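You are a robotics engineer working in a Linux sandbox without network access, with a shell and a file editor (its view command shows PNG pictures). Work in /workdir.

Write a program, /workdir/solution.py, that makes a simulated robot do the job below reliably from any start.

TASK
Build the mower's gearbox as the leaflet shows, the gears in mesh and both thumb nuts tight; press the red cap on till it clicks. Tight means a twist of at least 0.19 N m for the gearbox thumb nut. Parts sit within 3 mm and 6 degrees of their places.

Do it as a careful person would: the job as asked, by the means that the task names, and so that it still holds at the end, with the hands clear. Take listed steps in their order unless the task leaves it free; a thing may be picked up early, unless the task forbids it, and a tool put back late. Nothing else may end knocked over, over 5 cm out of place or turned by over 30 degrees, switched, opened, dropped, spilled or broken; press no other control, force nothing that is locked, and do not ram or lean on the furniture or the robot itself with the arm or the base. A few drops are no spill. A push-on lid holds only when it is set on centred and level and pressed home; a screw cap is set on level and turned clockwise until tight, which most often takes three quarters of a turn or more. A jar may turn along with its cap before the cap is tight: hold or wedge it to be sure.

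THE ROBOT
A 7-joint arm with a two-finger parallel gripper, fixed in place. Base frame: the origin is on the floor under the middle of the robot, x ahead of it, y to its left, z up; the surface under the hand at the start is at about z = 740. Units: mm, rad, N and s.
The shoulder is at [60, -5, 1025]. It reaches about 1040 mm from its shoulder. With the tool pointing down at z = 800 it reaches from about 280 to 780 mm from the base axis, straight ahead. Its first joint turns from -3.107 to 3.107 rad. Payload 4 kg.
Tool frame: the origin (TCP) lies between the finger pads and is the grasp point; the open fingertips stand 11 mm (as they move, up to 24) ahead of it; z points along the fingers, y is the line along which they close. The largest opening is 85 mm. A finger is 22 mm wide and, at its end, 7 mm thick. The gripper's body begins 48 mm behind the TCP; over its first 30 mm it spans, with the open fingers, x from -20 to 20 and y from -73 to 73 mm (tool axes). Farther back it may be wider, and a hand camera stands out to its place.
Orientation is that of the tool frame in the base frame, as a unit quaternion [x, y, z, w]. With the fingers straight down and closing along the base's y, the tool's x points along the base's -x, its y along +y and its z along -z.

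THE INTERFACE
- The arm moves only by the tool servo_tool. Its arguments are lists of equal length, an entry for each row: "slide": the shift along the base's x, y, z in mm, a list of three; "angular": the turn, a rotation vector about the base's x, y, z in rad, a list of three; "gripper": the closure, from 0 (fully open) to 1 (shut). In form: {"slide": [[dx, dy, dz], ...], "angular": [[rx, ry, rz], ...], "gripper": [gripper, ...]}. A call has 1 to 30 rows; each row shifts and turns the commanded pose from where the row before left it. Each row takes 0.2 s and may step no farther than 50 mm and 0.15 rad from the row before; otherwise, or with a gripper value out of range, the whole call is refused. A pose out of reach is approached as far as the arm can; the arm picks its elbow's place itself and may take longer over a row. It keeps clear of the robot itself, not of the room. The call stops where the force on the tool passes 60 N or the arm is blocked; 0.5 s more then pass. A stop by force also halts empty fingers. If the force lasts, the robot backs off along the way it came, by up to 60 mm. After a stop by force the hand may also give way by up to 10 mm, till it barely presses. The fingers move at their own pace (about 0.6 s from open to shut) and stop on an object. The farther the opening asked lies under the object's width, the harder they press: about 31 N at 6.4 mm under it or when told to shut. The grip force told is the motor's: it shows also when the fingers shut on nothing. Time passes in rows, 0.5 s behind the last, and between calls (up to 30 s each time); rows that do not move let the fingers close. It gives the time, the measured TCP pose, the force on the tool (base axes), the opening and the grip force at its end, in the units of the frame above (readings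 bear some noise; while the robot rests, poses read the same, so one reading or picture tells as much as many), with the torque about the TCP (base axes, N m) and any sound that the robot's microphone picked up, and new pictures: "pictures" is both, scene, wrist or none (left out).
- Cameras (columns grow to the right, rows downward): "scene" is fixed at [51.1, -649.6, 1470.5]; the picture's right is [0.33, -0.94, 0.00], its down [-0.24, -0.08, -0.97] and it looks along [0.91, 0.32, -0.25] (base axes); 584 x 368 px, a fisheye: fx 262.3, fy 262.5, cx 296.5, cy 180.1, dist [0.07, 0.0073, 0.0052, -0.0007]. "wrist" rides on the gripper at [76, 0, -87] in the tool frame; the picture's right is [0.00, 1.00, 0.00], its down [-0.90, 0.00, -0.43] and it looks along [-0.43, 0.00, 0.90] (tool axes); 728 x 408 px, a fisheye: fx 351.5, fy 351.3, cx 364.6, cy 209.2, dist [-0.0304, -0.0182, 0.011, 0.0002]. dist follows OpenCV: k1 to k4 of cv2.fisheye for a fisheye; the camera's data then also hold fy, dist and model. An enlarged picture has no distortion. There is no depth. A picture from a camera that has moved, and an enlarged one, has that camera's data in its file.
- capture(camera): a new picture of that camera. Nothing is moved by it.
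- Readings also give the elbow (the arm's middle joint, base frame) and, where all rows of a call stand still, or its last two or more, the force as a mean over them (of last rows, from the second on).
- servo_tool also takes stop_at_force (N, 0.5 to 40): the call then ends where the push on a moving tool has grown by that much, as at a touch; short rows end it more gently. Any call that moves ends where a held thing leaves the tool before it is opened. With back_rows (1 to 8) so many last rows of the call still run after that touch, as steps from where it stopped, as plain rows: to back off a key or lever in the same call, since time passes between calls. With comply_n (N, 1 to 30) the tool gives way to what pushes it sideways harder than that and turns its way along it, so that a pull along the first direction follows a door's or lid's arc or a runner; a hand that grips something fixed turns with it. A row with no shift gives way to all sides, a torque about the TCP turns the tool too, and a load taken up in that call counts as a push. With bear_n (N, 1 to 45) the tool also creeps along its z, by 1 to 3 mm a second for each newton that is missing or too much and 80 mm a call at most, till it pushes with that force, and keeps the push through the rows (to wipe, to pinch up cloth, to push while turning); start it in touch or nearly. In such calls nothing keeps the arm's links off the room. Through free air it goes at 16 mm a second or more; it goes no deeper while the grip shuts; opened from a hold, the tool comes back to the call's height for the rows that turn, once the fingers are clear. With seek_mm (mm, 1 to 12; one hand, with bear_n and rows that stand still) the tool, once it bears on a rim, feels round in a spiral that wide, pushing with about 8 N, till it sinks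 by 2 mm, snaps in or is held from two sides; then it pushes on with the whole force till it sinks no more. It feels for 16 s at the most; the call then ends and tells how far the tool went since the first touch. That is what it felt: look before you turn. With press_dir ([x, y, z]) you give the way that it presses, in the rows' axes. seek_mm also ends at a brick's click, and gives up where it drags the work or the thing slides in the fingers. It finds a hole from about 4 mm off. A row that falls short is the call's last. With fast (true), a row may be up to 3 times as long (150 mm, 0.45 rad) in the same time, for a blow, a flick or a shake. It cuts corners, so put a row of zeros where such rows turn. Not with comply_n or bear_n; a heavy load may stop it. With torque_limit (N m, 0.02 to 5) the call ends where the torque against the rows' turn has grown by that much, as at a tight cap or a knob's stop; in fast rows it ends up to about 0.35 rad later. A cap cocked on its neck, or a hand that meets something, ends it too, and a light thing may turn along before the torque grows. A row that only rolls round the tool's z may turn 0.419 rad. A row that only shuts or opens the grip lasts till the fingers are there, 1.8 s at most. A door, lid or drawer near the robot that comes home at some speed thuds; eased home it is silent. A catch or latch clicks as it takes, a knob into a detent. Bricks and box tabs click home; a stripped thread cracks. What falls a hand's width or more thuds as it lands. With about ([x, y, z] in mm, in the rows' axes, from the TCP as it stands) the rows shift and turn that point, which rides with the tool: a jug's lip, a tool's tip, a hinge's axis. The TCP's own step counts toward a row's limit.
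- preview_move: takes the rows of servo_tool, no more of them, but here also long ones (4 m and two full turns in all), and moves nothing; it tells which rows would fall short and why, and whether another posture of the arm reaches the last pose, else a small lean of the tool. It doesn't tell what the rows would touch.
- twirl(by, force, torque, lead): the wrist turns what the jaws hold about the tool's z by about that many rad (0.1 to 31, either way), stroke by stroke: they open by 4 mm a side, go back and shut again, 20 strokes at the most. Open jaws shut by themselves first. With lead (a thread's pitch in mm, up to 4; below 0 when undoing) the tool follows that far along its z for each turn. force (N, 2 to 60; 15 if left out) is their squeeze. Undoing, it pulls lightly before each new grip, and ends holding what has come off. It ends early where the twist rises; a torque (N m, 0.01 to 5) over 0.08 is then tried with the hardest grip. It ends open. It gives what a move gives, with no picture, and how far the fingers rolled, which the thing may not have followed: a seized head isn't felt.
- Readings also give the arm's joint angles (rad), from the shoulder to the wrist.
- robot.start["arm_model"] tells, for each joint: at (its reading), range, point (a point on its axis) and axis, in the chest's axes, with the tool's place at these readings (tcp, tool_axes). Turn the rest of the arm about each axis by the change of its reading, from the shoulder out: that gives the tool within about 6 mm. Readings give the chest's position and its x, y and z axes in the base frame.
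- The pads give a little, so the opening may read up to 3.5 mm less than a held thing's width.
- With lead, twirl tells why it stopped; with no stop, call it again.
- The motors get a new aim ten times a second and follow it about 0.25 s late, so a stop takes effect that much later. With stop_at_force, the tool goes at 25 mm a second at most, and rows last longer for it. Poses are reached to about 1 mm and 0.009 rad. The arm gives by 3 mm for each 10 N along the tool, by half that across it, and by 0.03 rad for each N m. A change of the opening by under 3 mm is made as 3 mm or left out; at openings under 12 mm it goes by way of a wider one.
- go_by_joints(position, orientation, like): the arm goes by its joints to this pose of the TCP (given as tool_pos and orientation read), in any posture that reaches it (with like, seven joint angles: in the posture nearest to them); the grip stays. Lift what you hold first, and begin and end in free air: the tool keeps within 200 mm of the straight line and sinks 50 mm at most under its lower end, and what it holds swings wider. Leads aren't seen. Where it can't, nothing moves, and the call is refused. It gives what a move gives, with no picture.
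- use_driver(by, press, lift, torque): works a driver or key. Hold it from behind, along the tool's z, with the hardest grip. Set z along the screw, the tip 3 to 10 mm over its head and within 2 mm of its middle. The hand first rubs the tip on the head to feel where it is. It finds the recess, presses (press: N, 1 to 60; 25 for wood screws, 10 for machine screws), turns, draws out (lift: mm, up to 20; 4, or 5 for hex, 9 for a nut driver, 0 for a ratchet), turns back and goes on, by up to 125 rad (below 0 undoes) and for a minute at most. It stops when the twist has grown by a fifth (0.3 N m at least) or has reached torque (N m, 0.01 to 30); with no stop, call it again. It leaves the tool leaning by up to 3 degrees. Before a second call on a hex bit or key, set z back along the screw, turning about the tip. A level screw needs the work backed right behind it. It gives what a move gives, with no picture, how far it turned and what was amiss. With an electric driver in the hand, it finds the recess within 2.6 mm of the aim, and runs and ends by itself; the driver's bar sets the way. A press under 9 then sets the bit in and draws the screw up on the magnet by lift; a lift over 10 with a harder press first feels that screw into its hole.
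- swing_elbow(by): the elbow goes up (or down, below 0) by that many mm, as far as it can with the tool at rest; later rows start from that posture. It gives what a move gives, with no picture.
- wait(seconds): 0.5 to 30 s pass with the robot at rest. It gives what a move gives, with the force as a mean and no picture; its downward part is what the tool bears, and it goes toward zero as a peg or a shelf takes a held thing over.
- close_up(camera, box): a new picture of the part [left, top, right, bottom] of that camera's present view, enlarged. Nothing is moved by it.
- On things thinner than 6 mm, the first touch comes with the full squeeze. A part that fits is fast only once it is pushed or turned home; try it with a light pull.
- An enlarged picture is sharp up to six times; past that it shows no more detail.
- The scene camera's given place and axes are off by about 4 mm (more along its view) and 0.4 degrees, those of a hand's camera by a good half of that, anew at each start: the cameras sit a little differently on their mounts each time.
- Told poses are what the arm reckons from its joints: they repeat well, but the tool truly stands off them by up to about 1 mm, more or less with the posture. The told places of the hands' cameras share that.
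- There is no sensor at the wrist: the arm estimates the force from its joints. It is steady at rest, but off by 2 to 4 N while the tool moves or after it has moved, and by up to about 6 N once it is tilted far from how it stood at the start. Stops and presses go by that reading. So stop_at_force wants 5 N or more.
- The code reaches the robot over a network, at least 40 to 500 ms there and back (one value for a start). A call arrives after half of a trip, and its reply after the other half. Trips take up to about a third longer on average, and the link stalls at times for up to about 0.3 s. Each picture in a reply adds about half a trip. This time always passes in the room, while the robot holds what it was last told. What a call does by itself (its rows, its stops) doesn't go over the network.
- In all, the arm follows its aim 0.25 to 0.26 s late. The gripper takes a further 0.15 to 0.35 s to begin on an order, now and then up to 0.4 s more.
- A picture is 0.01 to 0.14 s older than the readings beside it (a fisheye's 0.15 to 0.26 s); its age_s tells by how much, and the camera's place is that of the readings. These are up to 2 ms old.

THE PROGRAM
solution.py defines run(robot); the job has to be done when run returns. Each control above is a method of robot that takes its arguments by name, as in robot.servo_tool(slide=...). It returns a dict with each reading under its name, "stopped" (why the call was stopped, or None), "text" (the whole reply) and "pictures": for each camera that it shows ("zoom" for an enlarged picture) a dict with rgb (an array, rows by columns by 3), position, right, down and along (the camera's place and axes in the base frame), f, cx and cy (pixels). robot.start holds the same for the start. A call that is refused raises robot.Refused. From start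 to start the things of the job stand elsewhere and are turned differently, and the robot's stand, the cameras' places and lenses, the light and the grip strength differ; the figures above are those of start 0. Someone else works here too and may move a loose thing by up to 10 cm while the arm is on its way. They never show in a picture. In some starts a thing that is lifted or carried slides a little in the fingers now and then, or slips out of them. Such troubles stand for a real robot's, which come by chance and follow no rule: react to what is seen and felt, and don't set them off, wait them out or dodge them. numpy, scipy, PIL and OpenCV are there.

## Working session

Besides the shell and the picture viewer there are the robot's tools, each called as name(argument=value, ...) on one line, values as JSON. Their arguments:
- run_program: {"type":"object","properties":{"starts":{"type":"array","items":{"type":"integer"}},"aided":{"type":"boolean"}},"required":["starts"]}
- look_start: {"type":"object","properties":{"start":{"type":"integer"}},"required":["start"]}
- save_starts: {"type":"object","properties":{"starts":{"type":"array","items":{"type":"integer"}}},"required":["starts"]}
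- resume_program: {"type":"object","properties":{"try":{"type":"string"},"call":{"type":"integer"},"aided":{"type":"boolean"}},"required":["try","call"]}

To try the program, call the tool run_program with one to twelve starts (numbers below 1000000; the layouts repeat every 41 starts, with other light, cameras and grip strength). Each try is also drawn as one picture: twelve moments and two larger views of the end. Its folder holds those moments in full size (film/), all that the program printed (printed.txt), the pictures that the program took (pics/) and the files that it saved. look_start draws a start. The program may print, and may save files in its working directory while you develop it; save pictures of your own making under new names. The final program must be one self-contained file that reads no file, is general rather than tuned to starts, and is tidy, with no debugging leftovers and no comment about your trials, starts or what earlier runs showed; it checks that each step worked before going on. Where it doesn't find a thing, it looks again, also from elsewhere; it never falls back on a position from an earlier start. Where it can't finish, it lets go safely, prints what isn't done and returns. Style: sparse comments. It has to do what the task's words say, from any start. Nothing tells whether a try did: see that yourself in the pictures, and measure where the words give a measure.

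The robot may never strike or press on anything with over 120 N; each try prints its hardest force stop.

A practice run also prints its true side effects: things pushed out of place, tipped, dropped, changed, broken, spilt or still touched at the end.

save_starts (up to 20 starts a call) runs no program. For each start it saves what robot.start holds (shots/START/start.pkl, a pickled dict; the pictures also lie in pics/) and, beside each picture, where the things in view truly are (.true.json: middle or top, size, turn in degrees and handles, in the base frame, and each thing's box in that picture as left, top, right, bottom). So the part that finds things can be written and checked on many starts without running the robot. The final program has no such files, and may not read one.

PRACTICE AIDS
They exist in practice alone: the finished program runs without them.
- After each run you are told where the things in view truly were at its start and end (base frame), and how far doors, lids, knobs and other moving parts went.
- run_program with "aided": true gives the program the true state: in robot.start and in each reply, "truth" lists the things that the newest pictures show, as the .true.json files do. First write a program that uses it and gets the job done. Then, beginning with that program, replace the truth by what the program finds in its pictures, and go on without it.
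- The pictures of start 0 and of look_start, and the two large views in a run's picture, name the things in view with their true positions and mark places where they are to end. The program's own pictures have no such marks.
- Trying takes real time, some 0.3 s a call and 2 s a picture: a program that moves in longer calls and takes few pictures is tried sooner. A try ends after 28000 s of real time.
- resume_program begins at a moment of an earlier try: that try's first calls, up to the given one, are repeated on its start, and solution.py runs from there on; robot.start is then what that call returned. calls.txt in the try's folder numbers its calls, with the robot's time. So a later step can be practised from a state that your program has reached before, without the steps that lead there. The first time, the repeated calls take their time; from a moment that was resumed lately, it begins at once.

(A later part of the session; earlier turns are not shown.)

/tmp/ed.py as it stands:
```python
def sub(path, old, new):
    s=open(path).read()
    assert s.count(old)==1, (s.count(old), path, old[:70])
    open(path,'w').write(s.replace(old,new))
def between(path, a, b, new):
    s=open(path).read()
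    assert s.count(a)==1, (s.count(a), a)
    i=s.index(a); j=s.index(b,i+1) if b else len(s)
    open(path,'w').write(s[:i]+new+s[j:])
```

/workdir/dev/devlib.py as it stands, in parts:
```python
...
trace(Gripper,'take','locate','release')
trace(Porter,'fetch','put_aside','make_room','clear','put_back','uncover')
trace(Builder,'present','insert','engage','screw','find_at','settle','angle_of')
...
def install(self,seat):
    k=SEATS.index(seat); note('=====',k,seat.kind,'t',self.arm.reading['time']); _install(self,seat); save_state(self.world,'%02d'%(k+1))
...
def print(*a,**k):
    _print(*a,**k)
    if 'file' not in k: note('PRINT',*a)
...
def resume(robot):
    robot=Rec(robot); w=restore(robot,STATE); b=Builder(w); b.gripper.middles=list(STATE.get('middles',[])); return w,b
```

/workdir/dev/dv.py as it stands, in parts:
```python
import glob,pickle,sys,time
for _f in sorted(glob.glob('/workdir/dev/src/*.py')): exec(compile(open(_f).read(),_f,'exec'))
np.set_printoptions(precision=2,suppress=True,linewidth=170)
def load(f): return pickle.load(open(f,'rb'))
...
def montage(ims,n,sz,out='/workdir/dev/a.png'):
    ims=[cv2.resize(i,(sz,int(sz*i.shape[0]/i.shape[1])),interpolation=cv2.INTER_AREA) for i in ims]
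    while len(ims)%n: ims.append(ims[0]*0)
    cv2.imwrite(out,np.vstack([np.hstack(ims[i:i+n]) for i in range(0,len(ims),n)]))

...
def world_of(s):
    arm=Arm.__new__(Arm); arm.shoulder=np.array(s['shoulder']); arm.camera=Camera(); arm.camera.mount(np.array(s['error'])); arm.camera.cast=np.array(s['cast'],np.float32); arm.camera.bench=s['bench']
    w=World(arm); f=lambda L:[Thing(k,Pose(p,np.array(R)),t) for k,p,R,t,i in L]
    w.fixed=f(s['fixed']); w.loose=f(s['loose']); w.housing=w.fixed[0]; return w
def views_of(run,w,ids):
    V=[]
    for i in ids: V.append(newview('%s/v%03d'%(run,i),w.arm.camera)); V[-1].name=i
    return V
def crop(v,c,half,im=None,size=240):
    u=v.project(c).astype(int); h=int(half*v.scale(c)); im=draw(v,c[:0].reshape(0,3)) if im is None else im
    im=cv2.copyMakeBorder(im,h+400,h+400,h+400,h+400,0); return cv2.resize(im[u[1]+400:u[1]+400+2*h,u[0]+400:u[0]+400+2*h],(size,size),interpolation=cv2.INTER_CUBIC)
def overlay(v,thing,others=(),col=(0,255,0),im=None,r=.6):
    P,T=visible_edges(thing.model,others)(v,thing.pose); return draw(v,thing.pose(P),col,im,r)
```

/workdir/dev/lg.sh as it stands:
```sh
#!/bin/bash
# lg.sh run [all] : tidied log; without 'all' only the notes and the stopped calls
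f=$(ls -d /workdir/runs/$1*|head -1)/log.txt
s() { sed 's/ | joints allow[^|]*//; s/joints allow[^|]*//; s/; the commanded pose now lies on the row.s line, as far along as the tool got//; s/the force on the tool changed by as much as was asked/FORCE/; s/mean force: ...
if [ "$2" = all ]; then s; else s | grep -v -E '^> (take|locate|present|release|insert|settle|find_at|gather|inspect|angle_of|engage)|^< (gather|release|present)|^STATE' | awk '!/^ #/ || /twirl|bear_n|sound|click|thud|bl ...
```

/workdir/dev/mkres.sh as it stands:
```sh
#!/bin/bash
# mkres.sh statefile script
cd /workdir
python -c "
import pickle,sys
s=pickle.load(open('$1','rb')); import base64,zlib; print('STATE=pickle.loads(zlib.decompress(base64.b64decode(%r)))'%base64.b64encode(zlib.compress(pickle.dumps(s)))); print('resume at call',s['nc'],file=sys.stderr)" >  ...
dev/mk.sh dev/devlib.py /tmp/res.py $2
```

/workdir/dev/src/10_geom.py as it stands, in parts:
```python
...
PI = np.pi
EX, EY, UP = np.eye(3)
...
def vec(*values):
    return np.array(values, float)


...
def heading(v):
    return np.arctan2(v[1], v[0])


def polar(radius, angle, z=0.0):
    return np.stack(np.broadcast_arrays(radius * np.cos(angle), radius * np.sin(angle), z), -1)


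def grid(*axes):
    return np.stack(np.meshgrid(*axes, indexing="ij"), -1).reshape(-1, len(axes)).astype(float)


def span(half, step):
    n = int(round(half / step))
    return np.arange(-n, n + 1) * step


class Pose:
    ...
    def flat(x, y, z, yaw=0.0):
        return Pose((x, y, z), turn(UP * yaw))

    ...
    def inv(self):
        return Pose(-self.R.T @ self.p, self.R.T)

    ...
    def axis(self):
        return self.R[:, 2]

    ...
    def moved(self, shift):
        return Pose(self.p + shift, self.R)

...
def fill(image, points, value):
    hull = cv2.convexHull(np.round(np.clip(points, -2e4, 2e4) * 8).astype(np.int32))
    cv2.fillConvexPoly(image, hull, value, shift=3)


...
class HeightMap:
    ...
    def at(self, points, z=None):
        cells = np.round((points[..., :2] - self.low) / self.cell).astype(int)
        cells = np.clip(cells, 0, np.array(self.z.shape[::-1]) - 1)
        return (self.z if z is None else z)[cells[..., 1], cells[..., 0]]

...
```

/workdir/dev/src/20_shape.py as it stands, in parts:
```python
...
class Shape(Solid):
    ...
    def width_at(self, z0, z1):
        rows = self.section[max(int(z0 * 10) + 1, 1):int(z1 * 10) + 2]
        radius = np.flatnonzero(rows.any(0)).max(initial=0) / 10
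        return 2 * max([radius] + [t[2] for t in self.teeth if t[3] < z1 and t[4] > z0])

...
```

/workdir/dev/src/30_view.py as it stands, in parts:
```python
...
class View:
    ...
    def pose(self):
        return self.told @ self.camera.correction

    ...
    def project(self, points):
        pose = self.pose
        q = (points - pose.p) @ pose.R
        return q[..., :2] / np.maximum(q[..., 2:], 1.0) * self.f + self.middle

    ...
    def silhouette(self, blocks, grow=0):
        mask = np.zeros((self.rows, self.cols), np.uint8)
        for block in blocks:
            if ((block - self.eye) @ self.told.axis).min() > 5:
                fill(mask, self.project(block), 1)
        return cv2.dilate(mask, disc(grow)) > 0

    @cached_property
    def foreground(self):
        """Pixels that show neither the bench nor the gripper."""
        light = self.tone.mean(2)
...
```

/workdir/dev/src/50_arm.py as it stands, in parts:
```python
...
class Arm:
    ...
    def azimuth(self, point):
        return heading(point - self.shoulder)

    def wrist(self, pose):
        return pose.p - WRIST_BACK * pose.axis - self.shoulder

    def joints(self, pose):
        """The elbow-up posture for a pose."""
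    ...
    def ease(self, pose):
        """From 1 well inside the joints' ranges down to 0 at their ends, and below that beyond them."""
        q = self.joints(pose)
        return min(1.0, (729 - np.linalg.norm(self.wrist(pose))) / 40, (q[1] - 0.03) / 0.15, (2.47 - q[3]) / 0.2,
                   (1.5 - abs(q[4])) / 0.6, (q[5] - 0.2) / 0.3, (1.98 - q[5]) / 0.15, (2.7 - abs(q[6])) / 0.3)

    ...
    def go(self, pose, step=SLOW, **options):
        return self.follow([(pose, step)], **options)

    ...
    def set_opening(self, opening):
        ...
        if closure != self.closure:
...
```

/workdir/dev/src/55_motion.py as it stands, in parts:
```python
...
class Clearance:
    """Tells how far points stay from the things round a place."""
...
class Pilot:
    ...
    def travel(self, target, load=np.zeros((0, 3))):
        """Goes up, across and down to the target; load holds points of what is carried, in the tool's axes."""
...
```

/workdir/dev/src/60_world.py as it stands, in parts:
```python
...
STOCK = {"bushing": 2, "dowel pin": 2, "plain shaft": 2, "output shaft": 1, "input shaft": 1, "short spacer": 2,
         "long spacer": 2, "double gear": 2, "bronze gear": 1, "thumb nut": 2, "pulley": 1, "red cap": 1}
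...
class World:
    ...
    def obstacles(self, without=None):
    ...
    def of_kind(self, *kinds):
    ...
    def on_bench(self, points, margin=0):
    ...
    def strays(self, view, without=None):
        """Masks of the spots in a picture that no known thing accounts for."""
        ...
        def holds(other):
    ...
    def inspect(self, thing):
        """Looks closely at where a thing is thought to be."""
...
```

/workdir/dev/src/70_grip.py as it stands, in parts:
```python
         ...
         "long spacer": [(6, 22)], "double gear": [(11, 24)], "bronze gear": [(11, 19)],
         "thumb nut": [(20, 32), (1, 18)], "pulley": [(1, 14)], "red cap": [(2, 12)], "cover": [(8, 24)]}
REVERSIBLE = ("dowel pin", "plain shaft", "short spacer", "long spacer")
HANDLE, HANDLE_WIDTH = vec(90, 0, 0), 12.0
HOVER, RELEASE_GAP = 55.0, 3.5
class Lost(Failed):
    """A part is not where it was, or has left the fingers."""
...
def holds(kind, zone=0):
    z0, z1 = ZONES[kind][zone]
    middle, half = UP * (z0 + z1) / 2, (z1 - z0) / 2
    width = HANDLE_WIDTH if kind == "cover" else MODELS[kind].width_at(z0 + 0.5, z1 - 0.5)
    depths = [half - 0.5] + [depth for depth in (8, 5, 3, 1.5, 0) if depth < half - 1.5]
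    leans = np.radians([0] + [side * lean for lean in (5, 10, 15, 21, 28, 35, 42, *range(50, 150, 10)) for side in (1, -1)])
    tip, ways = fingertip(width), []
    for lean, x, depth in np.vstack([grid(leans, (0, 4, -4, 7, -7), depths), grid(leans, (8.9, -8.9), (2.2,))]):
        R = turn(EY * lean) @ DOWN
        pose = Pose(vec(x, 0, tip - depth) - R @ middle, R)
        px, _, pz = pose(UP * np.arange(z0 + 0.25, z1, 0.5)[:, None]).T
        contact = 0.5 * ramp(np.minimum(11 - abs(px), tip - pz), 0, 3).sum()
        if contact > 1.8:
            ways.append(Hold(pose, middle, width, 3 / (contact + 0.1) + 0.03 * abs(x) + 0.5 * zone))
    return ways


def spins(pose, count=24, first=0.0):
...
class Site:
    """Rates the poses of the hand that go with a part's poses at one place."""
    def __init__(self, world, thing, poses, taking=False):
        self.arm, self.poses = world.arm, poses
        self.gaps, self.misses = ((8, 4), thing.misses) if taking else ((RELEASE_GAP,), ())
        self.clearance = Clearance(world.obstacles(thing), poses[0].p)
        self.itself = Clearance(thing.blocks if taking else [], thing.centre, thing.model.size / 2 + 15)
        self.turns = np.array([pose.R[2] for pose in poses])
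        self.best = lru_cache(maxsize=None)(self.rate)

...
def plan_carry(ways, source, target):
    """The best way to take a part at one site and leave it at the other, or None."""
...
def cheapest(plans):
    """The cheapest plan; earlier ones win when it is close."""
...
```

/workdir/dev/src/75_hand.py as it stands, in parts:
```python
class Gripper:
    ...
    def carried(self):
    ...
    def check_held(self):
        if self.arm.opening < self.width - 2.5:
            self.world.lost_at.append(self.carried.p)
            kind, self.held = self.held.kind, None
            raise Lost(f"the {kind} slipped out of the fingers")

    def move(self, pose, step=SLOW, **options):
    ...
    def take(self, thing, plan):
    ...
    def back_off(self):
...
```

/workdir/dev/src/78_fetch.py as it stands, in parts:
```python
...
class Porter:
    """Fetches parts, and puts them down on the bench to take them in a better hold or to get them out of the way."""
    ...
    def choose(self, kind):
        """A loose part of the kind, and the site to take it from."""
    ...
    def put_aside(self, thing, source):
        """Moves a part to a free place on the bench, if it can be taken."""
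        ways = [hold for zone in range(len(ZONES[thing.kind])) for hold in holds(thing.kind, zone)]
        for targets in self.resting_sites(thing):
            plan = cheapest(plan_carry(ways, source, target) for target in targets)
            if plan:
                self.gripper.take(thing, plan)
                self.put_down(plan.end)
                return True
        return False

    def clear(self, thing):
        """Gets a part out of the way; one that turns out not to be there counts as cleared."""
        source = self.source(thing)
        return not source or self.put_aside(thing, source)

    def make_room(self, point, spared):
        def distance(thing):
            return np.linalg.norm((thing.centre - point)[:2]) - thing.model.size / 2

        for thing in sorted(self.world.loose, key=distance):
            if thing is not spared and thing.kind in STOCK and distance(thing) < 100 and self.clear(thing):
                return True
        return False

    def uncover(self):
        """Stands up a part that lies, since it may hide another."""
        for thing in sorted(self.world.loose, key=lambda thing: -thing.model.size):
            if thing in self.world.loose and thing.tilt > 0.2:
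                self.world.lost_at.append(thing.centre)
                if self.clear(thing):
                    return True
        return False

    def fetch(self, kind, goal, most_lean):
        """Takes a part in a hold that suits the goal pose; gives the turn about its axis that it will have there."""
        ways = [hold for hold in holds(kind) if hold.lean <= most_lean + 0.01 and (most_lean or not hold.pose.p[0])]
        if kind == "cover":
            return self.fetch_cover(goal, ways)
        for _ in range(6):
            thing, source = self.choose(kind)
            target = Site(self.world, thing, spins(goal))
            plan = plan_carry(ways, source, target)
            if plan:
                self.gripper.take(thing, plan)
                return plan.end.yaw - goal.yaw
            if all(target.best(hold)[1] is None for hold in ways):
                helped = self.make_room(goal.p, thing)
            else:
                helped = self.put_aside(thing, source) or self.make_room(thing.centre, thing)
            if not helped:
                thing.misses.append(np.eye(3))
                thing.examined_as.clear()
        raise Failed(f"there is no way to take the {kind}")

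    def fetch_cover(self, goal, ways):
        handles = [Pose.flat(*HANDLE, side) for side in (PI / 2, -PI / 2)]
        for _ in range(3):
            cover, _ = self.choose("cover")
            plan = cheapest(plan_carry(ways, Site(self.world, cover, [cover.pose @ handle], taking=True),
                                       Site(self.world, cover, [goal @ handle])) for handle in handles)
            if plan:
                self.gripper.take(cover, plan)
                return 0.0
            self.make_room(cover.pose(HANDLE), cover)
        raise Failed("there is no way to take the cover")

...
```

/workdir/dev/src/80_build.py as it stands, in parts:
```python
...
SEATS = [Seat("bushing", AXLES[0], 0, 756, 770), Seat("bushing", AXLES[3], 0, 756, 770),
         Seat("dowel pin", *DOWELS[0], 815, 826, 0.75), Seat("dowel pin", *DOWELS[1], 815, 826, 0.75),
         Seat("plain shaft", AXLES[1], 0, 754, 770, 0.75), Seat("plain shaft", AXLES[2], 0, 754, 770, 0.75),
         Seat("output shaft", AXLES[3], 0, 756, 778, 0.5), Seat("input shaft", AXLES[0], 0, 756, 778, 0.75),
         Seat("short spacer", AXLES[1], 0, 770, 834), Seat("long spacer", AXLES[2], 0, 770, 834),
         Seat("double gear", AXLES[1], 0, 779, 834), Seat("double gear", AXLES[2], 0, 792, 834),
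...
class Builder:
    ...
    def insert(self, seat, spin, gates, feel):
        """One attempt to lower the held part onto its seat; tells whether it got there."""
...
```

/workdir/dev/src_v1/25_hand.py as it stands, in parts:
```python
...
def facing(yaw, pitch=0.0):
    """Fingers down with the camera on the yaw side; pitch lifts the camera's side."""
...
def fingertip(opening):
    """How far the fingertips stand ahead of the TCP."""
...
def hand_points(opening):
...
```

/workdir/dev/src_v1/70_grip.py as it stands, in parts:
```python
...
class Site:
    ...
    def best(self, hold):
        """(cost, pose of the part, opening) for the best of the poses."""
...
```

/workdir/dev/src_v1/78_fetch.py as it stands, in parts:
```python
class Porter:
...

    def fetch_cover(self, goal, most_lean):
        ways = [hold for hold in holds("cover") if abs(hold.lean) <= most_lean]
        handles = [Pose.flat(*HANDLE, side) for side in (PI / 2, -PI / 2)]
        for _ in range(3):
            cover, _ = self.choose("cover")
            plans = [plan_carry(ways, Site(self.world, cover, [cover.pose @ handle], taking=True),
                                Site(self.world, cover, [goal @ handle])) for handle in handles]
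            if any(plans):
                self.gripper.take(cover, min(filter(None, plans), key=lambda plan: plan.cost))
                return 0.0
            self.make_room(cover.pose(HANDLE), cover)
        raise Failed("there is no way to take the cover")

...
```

```bash
cd /workdir; cat > dev/t6.py <<'E'
from dv import *
st=load('/workdir/shots/0/start.pkl'); print(st['arm_model']['range'])
for r in ('022_start8','022_start11'):
    s=load('/workdir/runs/%s/state_15.pkl'%r); w=world_of(s); c=w.of_kind('cover')[0]; goal=w.housing.pose@Pose((0,0,826))
    print(r,c.pose.p,np.degrees(c.pose.yaw),np.degrees(goal.yaw),[(t.kind,w.housing.pose.inv(t.centre).round()) for t in w.loose])
    for side in (PI/2,-PI/2):
        hd=Pose.flat(*HANDLE,side)
        for h in holds('cover'):
            if h.lean<.5 and h.pose(h.middle)[0]==0 and h.cost<.45 and round(np.degrees(h.lean)) in (0,28):
                a,b=[p@hd@h.pose.inv for p in (c.pose,goal)]
                print(round(side,1),round(np.degrees(h.lean)*np.sign(h.pose.axis[0])),round(h.cost,2),w.arm.joints(a)[4:],w.arm.joints(b)[4:])
E
python dev/t6.py; grep -l "" shots/*/pics/*scene.true.json | wc -l; python - <<'E'
import json,glob
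for s in range(41):
    f=glob.glob(f'/workdir/shots/{s}/pics/*scene*.true.json')
    if not f: continue
    T=json.load(open(f[0])); T=T if isinstance(T,list) else T.get('things',T)
    d={t['name']:t for t in T}
    c=d.get('gearbox cover'); h=[t for n,t in d.items() if 'housing' in n]
    if c and h: print(s,round((c['yaw']-h[0]['yaw']+90)%360-90),end='; ')
E
```

```text
[[-3.05433, 3.05433], [-2.19911, 2.19911], [-3.05433, 3.05433], [0.03491, 2.53073], [-3.05433, 3.05433], [-2.04204, 2.04204], [-3.05433, 3.05433]]
022_start8 [ 336.23 -153.93  740.  ] 86.79023231732816 -89.9405205312719 [('cover', array([  84., -179.,  752.])), ('rack', array([471., -26., 752.])), ('pulley', array([305., -13., 749.])), ('thumb nut', array([-396.,    5.,  752.])), ('thumb nut', array([-131.,   46.,  751.])), ('red cap', array([ 423., -219.,  746.]))]
1.6 0 0.21 [-0.    0.24 -2.97] [-0.    0.85  0.13]
1.6 0 0.26 [-0.    0.25 -2.97] [-0.    0.85  0.13]
1.6 0 0.31 [-0.    0.26 -2.97] [-0.    0.86  0.13]
1.6 0 0.37 [-0.    0.27 -2.97] [-0.    0.86  0.13]
1.6 -28 0.2 [-2.95  1.05  0.22] [0.05 1.58 0.09]
1.6 -28 0.25 [-2.95  1.04  0.22] [0.05 1.59 0.09]
1.6 -28 0.31 [-2.95  1.03  0.22] [0.05 1.59 0.09]
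1.6 -28 0.37 [-2.95  1.03  0.22] [0.05 1.6  0.09]
1.6 28 0.2 [ 0.06  0.96 -3.08] [-1.62  0.09  1.79]
1.6 28 0.25 [ 0.06  0.97 -3.08] [-1.55  0.09  1.72]
1.6 28 0.31 [ 0.06  0.98 -3.08] [-1.49  0.09  1.67]
1.6 28 0.37 [ 0.06  0.98 -3.08] [-1.45  0.09  1.62]
-1.6 0 0.21 [-0.    0.24  0.17] [-0.    0.85 -3.01]
-1.6 0 0.26 [-0.    0.25  0.17] [-0.    0.85 -3.01]
-1.6 0 0.31 [-0.    0.26  0.17] [-0.    0.86 -3.01]
-1.6 0 0.37 [-0.    0.27  0.17] [-0.    0.86 -3.01]
-1.6 -28 0.2 [0.06 0.96 0.06] [-1.62  0.09 -1.35]
-1.6 -28 0.25 [0.06 0.97 0.06] [-1.55  0.09 -1.42]
-1.6 -28 0.31 [0.06 0.98 0.06] [-1.49  0.09 -1.48]
-1.6 -28 0.37 [0.06 0.98 0.06] [-1.45  0.09 -1.52]
-1.6 28 0.2 [-2.95  1.05 -2.92] [ 0.05  1.58 -3.05]
-1.6 28 0.25 [-2.95  1.04 -2.92] [ 0.05  1.59 -3.05]
-1.6 28 0.31 [-2.95  1.03 -2.92] [ 0.05  1.59 -3.05]
-1.6 28 0.37 [-2.95  1.03 -2.92] [ 0.05  1.6  -3.05]
022_start11 [398.32 245.55 740.  ] 137.7080530340996 -44.92162333227143 [('cover', array([  88., -171.,  752.])), ('rack', array([415., -69., 752.])), ('pulley', array([ 446., -181.,  749.])), ('thumb nut', array([-401., -103.,  752.])), ('thumb nut', array([-139.,  237.,  752.])), ('red cap', array([ 457., -256.,  746.]))]
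1.6 0 0.21 [0.   0.51 3.13] [-0.    1.08 -0.06]
1.6 0 0.26 [0.   0.51 3.13] [-0.    1.09 -0.06]
1.6 0 0.31 [0.   0.52 3.13] [-0.    1.09 -0.06]
1.6 0 0.37 [0.   0.52 3.13] [-0.    1.09 -0.06]
1.6 -28 0.2 [3.12 0.49 0.  ] [-0.02  2.18 -0.05]
1.6 -28 0.25 [3.12 0.48 0.  ] [-0.02  2.19 -0.05]
1.6 -28 0.31 [3.12 0.48 0.  ] [-0.02  2.19 -0.05]
1.6 -28 0.37 [3.12 0.47 0.  ] [-0.02  2.19 -0.05]
1.6 28 0.2 [-0.    1.26  3.14] [ 0.19  0.19 -0.25]
1.6 28 0.25 [-0.    1.27  3.14] [ 0.19  0.19 -0.25]
1.6 28 0.31 [-0.    1.28  3.14] [ 0.18  0.2  -0.25]
1.6 28 0.37 [-0.    1.28  3.14] [ 0.18  0.2  -0.24]
-1.6 0 0.21 [ 0.    0.51 -0.01] [-0.    1.08  3.09]
-1.6 0 0.26 [ 0.    0.51 -0.01] [-0.    1.09  3.09]
-1.6 0 0.31 [ 0.    0.52 -0.01] [-0.    1.09  3.09]
-1.6 0 0.37 [ 0.    0.52 -0.01] [-0.    1.09  3.09]
-1.6 -28 0.2 [-0.    1.26 -0.01] [0.19 0.19 2.89]
-1.6 -28 0.25 [-0.    1.27 -0.01] [0.19 0.19 2.89]
-1.6 -28 0.31 [-0.    1.28 -0.01] [0.18 0.2  2.9 ]
-1.6 -28 0.37 [-0.    1.28 -0.01] [0.18 0.2  2.9 ]
-1.6 28 0.2 [ 3.12  0.49 -3.14] [-0.02  2.18  3.09]
-1.6 28 0.25 [ 3.12  0.48 -3.14] [-0.02  2.19  3.09]
-1.6 28 0.31 [ 3.12  0.48 -3.14] [-0.02  2.19  3.09]
-1.6 28 0.37 [ 3.12  0.47 -3.14] [-0.02  2.19  3.09]
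30
```

```bash
cd /workdir; python - <<'E'
import json,glob
f=glob.glob('/workdir/shots/8/pics/*scene*.true.json')[0]; T=json.load(open(f)); print(type(T), (list(T.keys()) if isinstance(T,dict) else T[0]))
for s in range(41):
    f=glob.glob(f'/workdir/shots/{s}/pics/*.true.json')
    if not f: continue
    d={}
    for g in f:
        T=json.load(open(g)); T=T if isinstance(T,list) else T.get('things',T)
        d.update({t['name']:t for t in T})
    c=[t for n,t in d.items() if 'cover' in n]; h=[t for n,t in d.items() if 'housing' in n or 'gearbox'==n]
    if s==8: print(list(d))
    if c and h:
        k=[x for x in c[0] if 'turn' in x or 'yaw' in x][0]; print(s,round((c[0][k]-h[0][k]+90)%360-90),end='; ')
E
```

```text
<class 'dict'> ['time_s', 'things']
['bronze bushing', 'plain shaft', 'dowel pin', 'short spacer', 'double gear', 'long spacer', 'input shaft', 'output shaft', 'bronze gear', 'gearbox cover', 'belt pulley']
```

```bash
cd /workdir; python - <<'E'
import json,glob
for s in range(41):
    f=glob.glob(f'/workdir/shots/{s}/pics/*.true.json')
    if not f: continue
    d={}
    for g in f:
        T=json.load(open(g))['things']; d.update({t['name']:t for t in T})
    c=[t for n,t in d.items() if 'cover' in n]
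    if c:
        import math; t=c[0]; m=t.get('centre') or t.get('middle'); az=math.degrees(math.atan2(m[1]+5,m[0]-60))
        print(s,round(t['yaw']),round((t['yaw']-az+90+90)%360-90),round(math.hypot(m[0]-60,m[1]+5)),end='; ')
E
```

```text
0 -43 8 359; 1 -90 35 291; 2 -40 25 378; 3 -44 -4 462; 4 -90 3 290; 5 -90 31 345; 6 -89 18 316; 7 -41 14 372; 8 87 187 285; 9 -42 17 387; 10 -93 20 313; 11 138 177 412; 12 -135 11 310; 13 -110 -62 368; 14 -134 8 448; 15 -137 18 339; 16 -96 1 293; 17 -46 1 387; 18 -129 29 307; 19 -91 0 334; 20 -94 2 310; 21 -45 10 404; 22 -58 -10 343; 23 -131 -11 433; 24 -90 35 291; 25 -136 7 338; 26 -94 -2 414; 27 -45 3 421; 28 -51 8 423; 29 -85 22 252; 
```

```bash
cd /workdir; cat > dev/t6.py <<'E'
from dv import *
import collections
d=load('/workdir/runs/022_start9/v150.pkl'); w=world_of(d['state']); P=Porter(w,None); H=w.housing.pose
print([(t.kind,H.inv(t.centre).round()) for t in w.things if np.linalg.norm(H.inv(t.centre)[:2]-(321,135))<350])
th=w.of_kind('output shaft')[0]; print(th.centre,np.degrees(heading(th.pose.axis)-w.arm.azimuth(th.centre)),np.degrees(heading(th.pose.axis)-H.yaw))
ends=[th.pose]; src=Site(w,th,[pose for end in ends for pose in spins(end, 24, heading(end.R[2]))],taking=True)
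ok=collections.Counter()
for z in (0,1):
  for h in holds(th.kind,z):
    if src.best(h)[1] is not None: ok[z,round(np.degrees(h.lean)*np.sign(h.pose.axis[0]))]+=1
print(ok)
V=views_of('/workdir/runs/022_start9',w,[150,151,152]); montage([overlay(v,th) for v in V],3,420)
E
python dev/t6.py
```

```text
[('housing', array([100.,   0., 790.])), ('leaflet', array([183., 287., 871.])), ('bushing', array([  0.,   0., 767.])), ('bushing', array([180.,  -0., 767.])), ('dowel pin', array([ 40., -61., 829.])), ('dowel pin', array([195.,  61., 829.])), ('plain shaft', array([ 60.,   0., 794.])), ('plain shaft', array([120.,   0., 794.])), ('rack', array([461., -22., 752.])), ('bronze gear', array([ 357., -199.,  750.])), ('long spacer', array([ 59., 108., 751.])), ('long spacer', array([  6., 127., 751.])), ('red cap', array([473., 106., 746.])), ('pulley', array([ 460., -140.,  749.])), ('input shaft', array([323., 198., 774.])), ('thumb nut', array([255.,  74., 771.])), ('input shaft', array([265.,  27., 782.]))]
[345.66 544.91 750.43] 74.48451336700703 181.80886546783364
Counter({(0, -90): 27, (0, 90): 27, (0, -80): 23, (0, 80): 23, (0, 100): 23, (0, -100): 21, (0, -70): 20, (0, 70): 20, (0, 110): 20, (0, -60): 15, (0, 60): 15, (0, 120): 15, (0, -42): 13, (0, -50): 13, (0, 50): 13, (1, -80): 9, (1, 80): 9, (1, -90): 9, (1, 90): 9, (1, 100): 9, (0, 42): 7, (1, -100): 7, (1, -70): 5, (1, 70): 5, (1, 110): 4, (1, -60): 1, (1, 60): 1})
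```

View /workdir/dev/a.png

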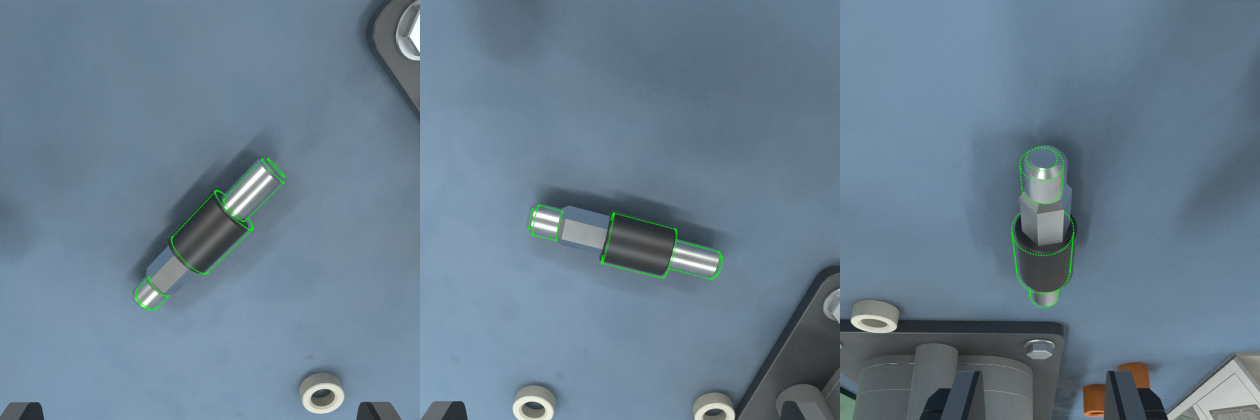

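```bash
cd /workdir; dev/lg.sh 022_start9 all | grep -E "^(> take|< take|! take|< put_aside|PRINT|< release| sight|< gather|< examine)" | awk '/output/' | uniq | tail -32 | cut -c1-190; for i in 075 ; do python - <<E
import sys; sys.path.insert(0,'dev')
from dv import *
import collections
d=load('/workdir/runs/022_start9/v$i.pkl'); w=world_of(d['state']); P=Porter(w,None); H=w.housing.pose
th=w.of_kind('output shaft')[0]; print(th.centre,np.degrees(heading(th.pose.axis)-w.arm.azimuth(th.centre)),np.degrees(heading(th.pose.axis)-H.yaw))
print([(t.kind,H.inv(t.centre).round()) for t in w.loose if np.linalg.norm(t.centre-th.centre)<200])
for h in holds(th.kind)[:0]: pass
for yaw in (0,PI):
  for pitch in (-.6,-.3,0,.3,.6):
    t=Pose(th.centre,facing(heading(th.pose.axis)+yaw,pitch)); print(round(yaw),pitch,round(w.arm.ease(t),2),round(w.arm.ease(t.moved(UP*55)),2),np.linalg.norm(w.arm.wrist(t)).round(),w.arm.joints(t)[4:])
E
done
```

```text
< gather [<output shaft [320.6 135.3 750.7] tilt 89 trust 0.47>] 0s
< put_aside False <output shaft [320.9 135.1 750.5] tilt 89 trust 0.42> true [321. 135.2 751. ] tilt 90 z [738.0, 764.0] yaw 219 3s
< gather [<output shaft [320.6 135.3 750.5] tilt 89 trust 0.46>] 0s
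< put_aside False <output shaft [321.2 135.2 750.7] tilt 89 trust 0.40> true [321. 135.2 751. ] tilt 90 z [738.0, 764.0] yaw 219 2s
< gather [<output shaft [320.7 135.6 750.7] tilt 89 trust 0.45>] 0s
< put_aside False <output shaft [320.9 135.5 750.7] tilt 89 trust 0.37> true [321. 135.2 751. ] tilt 90 z [738.0, 764.0] yaw 219 3s
< gather [<output shaft [320.6 135.4 750.6] tilt 89 trust 0.45>] 0s
< put_aside False <output shaft [321. 135.3 750.8] tilt 89 trust 0.42> true [321. 135.2 751. ] tilt 90 z [738.0, 764.0] yaw 219 2s
PRINT Trouble: there is no way to take the output shaft.
< gather [<output shaft [320.5 135.5 750.7] tilt 89 trust 0.46>] 0s
< put_aside False <output shaft [321.1 135.4 750.8] tilt 89 trust 0.40> true [321. 135.2 751. ] tilt 90 z [738.0, 764.0] yaw 219 2s
< gather [<output shaft [320.7 135.2 750.8] tilt 89 trust 0.47>] 0s
< put_aside False <output shaft [321.1 135.2 750.9] tilt 89 trust 0.40> true [321. 135.2 751. ] tilt 90 z [738.0, 764.0] yaw 219 3s
< gather [<output shaft [320.5 135.4 750.8] tilt 89 trust 0.45>] 0s
< put_aside False <output shaft [320.8 135.4 750.9] tilt 89 trust 0.41> true [321. 135.2 751. ] tilt 90 z [738.0, 764.0] yaw 219 2s
< gather [<output shaft [320.7 135.2 750.8] tilt 89 trust 0.44>] 0s
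< put_aside False <output shaft [321.2 135.2 750.9] tilt 89 trust 0.39> true [321. 135.2 751. ] tilt 90 z [738.0, 764.0] yaw 219 2s
< gather [<output shaft [321.1 135.2 750.8] tilt 90 trust 0.37>] 0s
> take <output shaft [324.6 138. 750.8] tilt 89 trust 0.45> <plan 0.73 lean -100 x 0 holdcost 0.16 open 37>
< take None <output shaft [324.3 137.8 750.7] tilt 89 trust 0.45> true [325.3 138. 751. ] tilt 90 z [739.0, 762.0] yaw 39 7s
 sight [-0.8 -0.5 3.6] [-0. -2.2 0. ] score 0.40 <output shaft [-159.6 60.2 776.3] tilt 93 trust 0.45> true [-159.1 61. 777. ] tilt 92 z [764.0, 791.0] yaw 102
< release <output shaft [-160.2 60.7 749.5] tilt 90 trust 0.45> 0s
< put_aside True <output shaft [-160. 60. 750.4] tilt 90 trust 0.45> true [-159.1 61. 777. ] tilt 92 z [764.0, 791.0] yaw 102 14s
< examine None <output shaft [-161. 61. 750.3] tilt 89 trust 0.43> true [-160.5 61. 750. ] tilt 90 z [738.0, 763.0] yaw 92 6s
< gather [<output shaft [-161. 61. 750.3] tilt 89 trust 0.43>] 6s
> take <output shaft [-160.9 60.9 750.5] tilt 90 trust 0.34> <plan 1.88 lean -50 x 0 holdcost 0.24 open 37>
< take None <output shaft [-160.9 61.2 750.5] tilt 90 trust 0.34> true [-160.5 61. 750. ] tilt 90 z [738.0, 763.0] yaw 92 5s
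 sight [-1.9 0. 1.4] [ 0. -0.1 0. ] score 0.51 <output shaft [-359.7 80.2 807.7] tilt 0 trust 0.34> true [-358.5 80.8 810. ] tilt 0 z [770.0, 850.0] yaw 26
< release <output shaft [-360. 79.9 777.9] tilt 1 trust 0.34> 0s
< put_aside True <output shaft [-360. 80. 780.] tilt 0 trust 0.34> true [-358.5 80.8 810. ] tilt 0 z [770.0, 850.0] yaw 26 12s
PRINT Trouble: there is no way to take the output shaft.
PRINT Stopped: the output shaft could not be fitted. Not fitted: output shaft, input shaft, short spacer, long spacer, double gear, double gear, bronze gear, long spacer, short spacer, cover
[739.12 257.93 750.81] 63.73570038744619 129.5219810543857
[('pulley', array([302.,  98., 749.])), ('red cap', array([475., 105., 746.])), ('output shaft', array([321., 135., 751.])), ('thumb nut', array([259.,  63., 767.])), ('input shaft', array([324., 198., 774.]))]
0 -0.6 -2.26 -2.27 819.0 [0.49 1.88 0.99]
0 -0.3 -1.07 -1.16 772.0 [0.26 1.74 1.03]
0 0 0.04 -0.08 727.0 [-0.    1.45  1.11]
0 0.3 0.95 0.85 691.0 [-0.32  1.12  1.36]
0 0.6 1.0 1.0 668.0 [-0.7   1.02  1.72]
3 -0.6 1.0 1.0 668.0 [-0.7   1.02 -1.42]
3 -0.3 0.95 0.85 691.0 [-0.32  1.12 -1.78]
3 0 0.04 -0.08 727.0 [-0.    1.45 -2.03]
3 0.3 -1.07 -1.16 772.0 [ 0.26  1.74 -2.11]
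3 0.6 -2.26 -2.27 819.0 [ 0.49  1.88 -2.15]
```

```bash
cd /workdir; cat > dev/t6.py <<'E'
from dv import *
d=load('/workdir/runs/022_start9/v075.pkl'); w=world_of(d['state']); P=Porter(w,None); H=w.housing.pose
V=views_of('/workdir/runs/022_start9',w,[74,75,76]); ims=[]
lf=w.of_kind('leaflet')[0]; print(H.inv(lf.pose.p),np.degrees(lf.pose.yaw-H.yaw))
for v in V:
    im=overlay(v,lf,r=1.5)
    for s in w.strays(v): im[s]=im[s]//2+np.array([0,0,127],np.uint8)
    for t in w.loose: overlay(v,t,im=im,col=(255,0,255))
    ims.append(im)
montage(ims,3,420)
print([ (t['name'],H.inv(t['centre']).round(),t['yaw']-np.degrees(H.yaw)) for t in d['truth'] if 'leaf' in t['name']])
E
python dev/t6.py
```

```text
[183.53 187.22 740.  ] 0.5866544832325845
[]
```

View /workdir/dev/a.png

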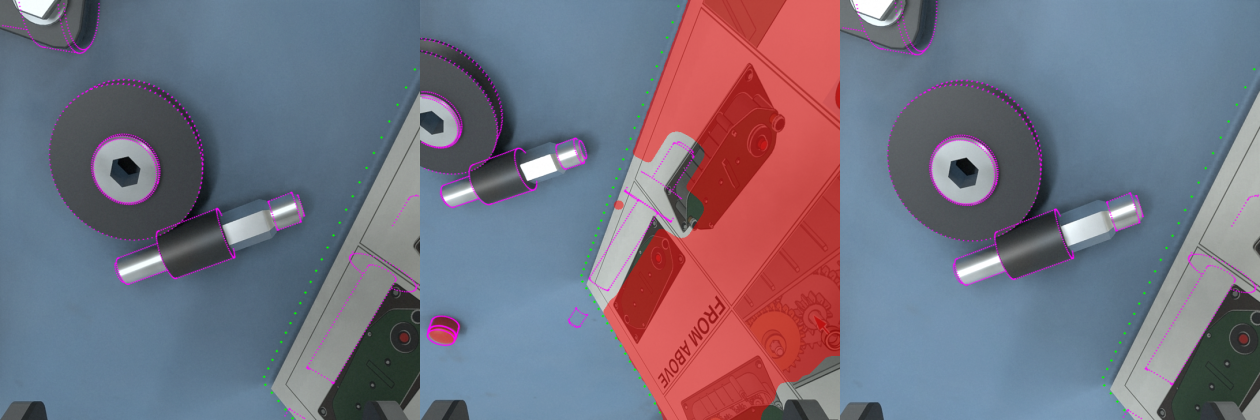

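```bash
cd /workdir; cp -r dev/src dev/src_v2; cat > /tmp/e.py <<'E'
import sys; sys.path.insert(0,'/workdir/dev'); from ed import *
S='/workdir/dev/src/'
sub(S+'30_view.py','''        for block in blocks:
            if ((block - self.eye) @ self.told.axis).min() > 5:
                fill(mask, self.project(block), 1)
''','''        for block in blocks:
            depth = (block - self.eye)[:, None] @ self.told.axis - 20
            ahead, behind = block[depth[:, 0] > 0], block[depth[:, 0] <= 0]
            if len(ahead):
                share = depth[depth > 0, None] / (depth[depth > 0, None] - depth[depth <= 0])
                cut = ahead[:, None] + share[..., None] * (behind - ahead[:, None])
                fill(mask, self.project(np.vstack([ahead, *cut])), 1)
''')
sub(S+'70_grip.py','''"cover": [(8, 24)]}''','''"cover": [(8, 24)] * 2}''')
sub(S+'70_grip.py','''HANDLE, HANDLE_WIDTH = vec(90, 0, 0), 12.0''','''HANDLE, HANDLE_WIDTHS = vec(90, 0, 0), (12.0, 70.0)''')
sub(S+'70_grip.py','''HANDLE_WIDTH if kind''','''HANDLE_WIDTHS[zone] if kind''')
sub(S+'70_grip.py','''((8, 4), thing.misses)''','''((8, 4, 2.5), thing.misses)''')
sub(S+'75_hand.py','''        if self.arm.opening < self.width - 2.5:
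            self.world.lost_at.append(self.carried.p)
            kind, self.held = self.held.kind, None
            raise Lost(f"the {kind} slipped out of the fingers")
''','''        """Notices a part that has left the fingers, or has slid till they hold a thinner stretch of it."""
        opening, model = self.arm.opening, self.held.model
        if opening > self.width - 2.5:
            return
        thinner = [z for z in np.arange(self.zone[2], model.height) if abs(model.width_at(z, z) - opening) < 2.5]
        if opening < 4 or not thinner:
            self.world.lost_at.append(self.carried.p)
            kind, self.held = self.held.kind, None
            raise Lost(f"the {kind} slipped out of the fingers")
        slide = thinner[0] + 8 - self.zone[2]
        self.grip, self.zone, self.width = self.grip @ Pose(-UP * slide), self.zone + UP * slide, opening
''')
between(S+'78_fetch.py','    def clear(self, thing):','    def uncover(self):','''    def clear(self, thing):
        source = self.source(thing)
        return source and self.put_aside(thing, source)

    def make_room(self, point, spared):
        """Moves the nearest part away from a point; tells whether there is more room than was thought."""
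        def distance(thing):
            return np.linalg.norm((thing.centre - point)[:2]) - thing.model.size / 2

        near = [thing for thing in self.world.loose if thing is not spared and thing.kind in STOCK and distance(thing) < 100]
        return (any(thing in self.world.loose and self.clear(thing) for thing in sorted(near, key=distance))
                or any(thing not in self.world.loose for thing in near))

    def drags(self, thing):
        """Ways to draw a part towards open room with the shut fingertips on its top: (cost, pose of the hand, shift)."""
        points = np.vstack(thing.blocks)
        top = points[points[:, 2] > points[:, 2].max() - 1].mean(0)
        clearance = Clearance(self.world.obstacles(thing), top)
        space = cv2.distanceTransform((clearance.map.z < points[:, 2].min() + 3).astype(np.uint8), cv2.DIST_L2, 5)
        core = thing.pose(thing.model.kernel)
        for angle in np.arange(24) * PI / 12:
            way = polar(1.0, angle)
            room = [clearance.map.at(core + way * length, space).min() for length in (0, 5, 10, 20, 30)]
            if min(room[1:]) < room[0] - 0.5 or not self.world.on_bench(top + 60 * way, 20):
                continue
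            gain = 0.02 * np.minimum(room, 30).sum() - 0.01 * abs(np.linalg.norm((top + 30 * way - self.arm.shoulder)[:2]) - 520)
            for side, pitch, lead in grid((1, -1), span(0.6, 0.15), (8, 3, -2, -6, -9)):
                R = facing(angle + PI * (side < 0), pitch)
                tool = Pose(top - R @ vec(side * lead, 0, fingertip(0)), R)
                shift = max(11 + lead, 7) * (way + side * R[:, 0])
                if min(self.arm.ease(tool), self.arm.ease(tool.moved(UP * HOVER))) > 0.08:
                    yield abs(pitch) - 0.03 * lead - gain, tool, shift, clearance

    def dislodge(self, thing):
        """Draws a part away from what it stands or lies against."""
        arm = self.arm
        for _, tool, shift, clearance in sorted(self.drags(thing), key=lambda drag: drag[0]):
            if all(clearance(tool.moved(share * shift)(hand_points(0))) for share in (0, 0.5, 1)):
                self.world.pilot.travel(tool.moved(UP * 30))
                arm.set_opening(0)
                arm.go(tool.moved(UP * 5), 5.0, stop_at_force=8)
                arm.go(tool.moved(UP * -4), 1.0, stop_at_force=6)
                arm.shift(shift - UP, 2.5, stop_at_force=20)
                self.gripper.back_off()
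                thing.pose = thing.pose.moved(shift * (0.5, 0.5, 0))
                thing.examined_as.clear()
                self.world.inspect(thing)
                return True
        return False

''')
sub(S+'78_fetch.py','''                if self.clear(thing):
                    return True
        return False

    def fetch''','''                if self.clear(thing) or thing not in self.world.loose:
                    return True
        return False

    def fetch''')
sub(S+'78_fetch.py','''        ways = [hold for hold in holds(kind) if hold.lean <= most_lean + 0.01 and (most_lean or not hold.pose.p[0])]
        if kind == "cover":
            return self.fetch_cover(goal, ways)
        for _ in range(6):''','''        if kind == "cover":
            return self.fetch_cover(goal, most_lean)
        ways = [hold for hold in holds(kind) if hold.lean <= most_lean + 0.01 and (most_lean or not hold.pose.p[0])]
        for _ in range(8):''')
sub(S+'78_fetch.py','''self.make_room(thing.centre, thing)
''','''self.make_room(thing.centre, thing) or self.dislodge(thing)
''')
between(S+'78_fetch.py','    def fetch_cover(self, goal, ways):','            if plan:\n                self.gripper.take(cover','''    def fetch_cover(self, goal, most_lean):
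        """Takes the cover by its handle's faces or, where the wrist cannot turn so far, by the handle's ends."""
        handles = [(Pose.flat(*HANDLE, PI * (side + 0.5 * (1 - zone))), [hold for hold in holds("cover", zone) if hold.lean < most_lean])
                   for zone in (0, 1) for side in (0, 1)]
        for _ in range(3):
            cover, _ = self.choose("cover")
            plan = cheapest(plan_carry(ways, Site(self.world, cover, [cover.pose @ handle], taking=True),
                                       Site(self.world, cover, [goal @ handle])) for handle, ways in handles)
''')
E
python /tmp/e.py; cat dev/ed.py; grep -n "height" dev/src/20_shape.py dev/src/22_fixtures.py | head -30; cat dev/p4.py | head
```

```text
def sub(path, old, new):
    s=open(path).read()
    assert s.count(old)==1, (s.count(old), path, old[:70])
    open(path,'w').write(s.replace(old,new))
def between(path, a, b, new):
    s=open(path).read()
    assert s.count(a)==1, (s.count(a), a)
    i=s.index(a); j=s.index(b,i+1) if b else len(s)
    open(path,'w').write(s[:i]+new+s[j:])
dev/src/20_shape.py:25:    each corner is (radius, height, colour of the next face[, "hex"])."""
dev/src/20_shape.py:34:        self.height = self.rz[:, 1].max()
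dev/src/20_shape.py:36:        self.size = np.hypot(self.height, 2 * self.radius)
dev/src/20_shape.py:37:        self.centre = vec(0, 0, self.height / 2)
dev/src/20_shape.py:40:        section = np.zeros((int(self.height * 10) + 3, int(self.radius * 10) + 3), np.uint8)
dev/src/20_shape.py:54:        levels = np.unique(np.round(np.r_[self.hull[:, 1], np.arange(0, self.height, 14)]))
dev/src/20_shape.py:67:                          for z in np.linspace(2.5, self.height - 2.5, int(self.height / 10) + 2)])
dev/src/20_shape.py:135:        """(radius, height) corners of the envelope, teeth included."""
dev/src/20_shape.py:153:def sleeve(colour, height):
dev/src/20_shape.py:154:    return Shape([(7.53, 0, colour), (10.47, 0, colour), (10.95, 0.5, colour), (10.95, height - 0.5, colour),
dev/src/20_shape.py:155:                  (10.47, height, colour), (7.53, height, colour), (6.22, height - 1.3, None), (6.22, 1.3, colour)])
dev/src/20_shape.py:158:def pin(colour, radius, height, bevel, clarity):
dev/src/20_shape.py:160:                  (radius, height - bevel, colour), (radius - bevel, height, colour), (0, height, None)], (), clarity)
dev/src/22_fixtures.py:78:    width, lean, height = 210.0, 152.0, 262.0
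dev/src/22_fixtures.py:81:        k = margin / np.hypot(lean, height)
dev/src/22_fixtures.py:82:        return np.array([(x * (width - margin), t * lean, t * height) for x, t in ((-1, 1), (-1, k), (1, k), (1, 1))])
dev/src/22_fixtures.py:84:    strips = [np.vstack([grid((-width, width), (y,), (0, y / lean * height)) for y in (y0, y0 + lean / 19)])
def run(robot):
    w,b=resume(robot); g=b.gripper; arm=w.arm; D=np.degrees
    for t in w.things: t.pose=t.pose.moved(vec(.85,.55,0))
    place=w.free_places(30,w.housing.pose((-200,0,740)))[0]; R=facing(arm.azimuth(place))
    for o in (10,28,44,85):
        arm.set_opening(o); w.pilot.travel(Pose(place+UP*(fingertip(o)+8),R))
        arm.shift(-UP*20,1.0,stop_at_force=6); note('  touch',o,arm.opening,'tip %.1f model %.1f'%(arm.pose.p[2]-740,fingertip(o)),arm.force); arm.shift(UP*10)
    for k,seat in list(enumerate(SEATS))[15:17]:
        note('=====',k,seat.kind)
        spin=b.fetch(seat) if seat.kind!='cover' else b.fetch_cover(seat)
```

```bash
cd /workdir; cat > /tmp/e.py <<'E'
import sys; sys.path.insert(0,'/workdir/dev'); from ed import *
S='/workdir/dev/src/'
sub(S+'75_hand.py','''        thinner = [z for z in np.arange(self.zone[2], model.height) if abs(model.width_at(z, z) - opening) < 2.5]
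''','''        above = np.arange(self.zone[2], model.height) if self.held.kind in STOCK else ()
        thinner = [z for z in above if abs(model.width_at(z, z) - opening) < 2.5]
''')
between(S+'78_fetch.py','    def drags(self, thing):','                self.world.pilot.travel(tool','''    def drags(self, thing, clearance):
        """Ways to draw a part towards open room with the shut fingertips on its top: (cost, pose of the hand, shift)."""
        arm, points, core = self.arm, np.vstack(thing.blocks), thing.pose(thing.model.kernel)
        top = points[points[:, 2] > points[:, 2].max() - 1].mean(0)
        space = cv2.distanceTransform((clearance.map.z < points[:, 2].min() + 3).astype(np.uint8), cv2.DIST_L2, 5)
        for way in polar(1.0, np.arange(24) * PI / 12):
            room = [clearance.map.at(core + way * length, space).min() for length in (0, 5, 10, 20, 30)]
            if min(room[1:]) < room[0] - 0.5 or not self.world.on_bench(top + 60 * way, 20):
                continue
            gain = 0.02 * np.minimum(room, 30).sum() - 0.01 * abs(np.linalg.norm((top + 30 * way - arm.shoulder)[:2]) - 520)
            for side, pitch, lead in grid((1, -1), span(0.6, 0.15), (8, 3, -2, -6, -9)):
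                R = facing(heading(side * way), pitch)
                tool = Pose(top - R @ vec(side * lead, 0, fingertip(0)), R)
                if min(arm.ease(tool), arm.ease(tool.moved(UP * HOVER))) > 0.08:
                    yield abs(pitch) - 0.03 * lead - gain, tool, max(11 + lead, 7) * (way + side * R[:, 0])

    def dislodge(self, thing):
        """Draws a part away from what it stands or lies against."""
        arm, clearance = self.arm, Clearance(self.world.obstacles(thing), thing.centre)
        for _, tool, shift in sorted(self.drags(thing, clearance), key=lambda drag: drag[0]):
            if all(clearance(tool.moved(share * shift)(hand_points(0))) for share in (0, 0.5, 1)):
''')
sub('/workdir/dev/devlib.py',"'put_back','uncover')","'put_back','uncover','dislodge')")
sub('/workdir/dev/mkres.sh',"import base64,zlib;","s=s.get('state',s); import base64,zlib;")
E
python /tmp/e.py; cat > dev/p6.py <<'E'
def run(robot):
    w,b=resume(robot); done=len(w.fixed)-2
    for seat in SEATS[done:done+NSEATS]: b.install(seat)
NSEATS=1
E
cat > dev/t6.py <<'E'
from dv import *
for f in ('022_start6/state_03.pkl','022_start7/v100.pkl'):
    d=load('/workdir/runs/'+f); w=world_of(d.get('state',d)); P=Porter(w,None); H=w.housing.pose
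    th=w.of_kind('dowel pin')[-1]; t0=time.time(); cl=Clearance(w.obstacles(th),th.centre); print(H.inv(th.centre),np.degrees(heading(th.pose.axis)-H.yaw))
    D=sorted(P.drags(th,cl),key=lambda d:d[0]); n=0
    for c,tool,shift in D:
        if all(cl(tool.moved(s*shift)(hand_points(0))) for s in (0,.5,1)):
            print('%.2f'%c,H.inv(tool.p),H.R.T@tool.axis,H.R.T@shift,tool.inv(th.centre)); n+=1
            if n>3: break
    print(len(D),time.time()-t0)
E
python dev/t6.py; dev/mkres.sh runs/022_start6/state_03.pkl dev/p6.py
```

```text
[127.89 -60.8  762.  ] -27.871042742646765
683 0.19652724266052246
[127.6  -82.07 743.55] 186.19060180102662
90 0.042502641677856445
2394 solution.pyresume at call 205
```

```bash
cd /workdir; cat > dev/t7.py <<'E'
from dv import *
for f in ('022_start6/state_03.pkl','022_start7/v100.pkl'):
    d=load('/workdir/runs/'+f); w=world_of(d.get('state',d)); P=Porter(w,None); H=w.housing.pose
    th=w.of_kind('dowel pin')[-1]; cl=Clearance(w.obstacles(th),th.centre); out=[]
    for c,tool,shift in P.drags(th,cl):
        Q=tool(hand_points(0)); bad=cl.map.at(Q,cl.levels[0])>10*Q[:,2]
        out.append((bad.sum(),c,H.R.T@tool.axis,H.R.T@shift,H.inv(Q[bad])[:2],hand_points(0)[bad][:2]))
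    for o in sorted(out,key=lambda o:o[0])[:3]: print(*o)
    print(set(int(round(np.degrees(heading(o[3])))) for o in out))
E
python dev/t7.py
```

```text
2 0.6311841138654422 [-0.22  0.38 -0.9 ] [  6.65 -11.52  -3.04] [[133.05 -55.74 776.87]
 [133.51 -56.53 778.77]] [[-11.    -7.    24.22]
 [-11.    -7.    22.11]]
2 0.6311841138654422 [-0.22  0.38 -0.9 ] [  6.65 -11.52  -3.04] [[133.05 -55.74 776.87]
 [133.51 -56.53 778.77]] [[11.    7.   24.22]
 [11.    7.   22.11]]
11 0.5411841138654421 [-0.22  0.38 -0.9 ] [  6.65 -11.52  -3.04] [[125.64 -56.9  778.18]
 [125.64 -56.9  778.18]] [[-11.     0.    24.22]
 [-11.     0.    24.22]]
{-30, -60, -90, -120, -150, -15, -45, -75, -105, -135, -165}
24 0.059040677092517674 [ 0.  0. -1.] [-28.    -0.01   0.  ] [[144.09 -53.07 793.28]
 [144.09 -50.57 798.28]] [[-13.5   29.   -21.78]
 [-13.5   31.5  -26.78]]
24 0.059040677092517674 [ 0.  0. -1.] [-28.    -0.01   0.  ] [[117.09 -53.07 793.28]
 [117.09 -50.57 798.28]] [[-13.5  -29.   -21.78]
 [-13.5  -31.5  -26.78]]
25 -0.09095932290748232 [ 0.  0. -1.] [-38.    -0.01   0.  ] [[149.09 -53.06 793.28]
 [149.09 -50.56 798.28]] [[-13.5   29.   -21.78]
 [-13.5   31.5  -26.78]]
{-180}
```

```bash
cd /workdir; cat > dev/t6.py <<'E'
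from dv import *
ims=[]
for r,ids in (('022_start7',[100,101]),('022_start6',[100,101])):
    d=load('/workdir/runs/%s/v%03d.pkl'%(r,ids[0])); w=world_of(d['state']); th=w.of_kind('dowel pin')[-1]
    for v in views_of('/workdir/runs/'+r,w,ids): ims.append(crop(v,th.centre,70,overlay(v,th),320))
montage(ims,4,320)
E
python dev/t6.py
```

```text
(no output)
```

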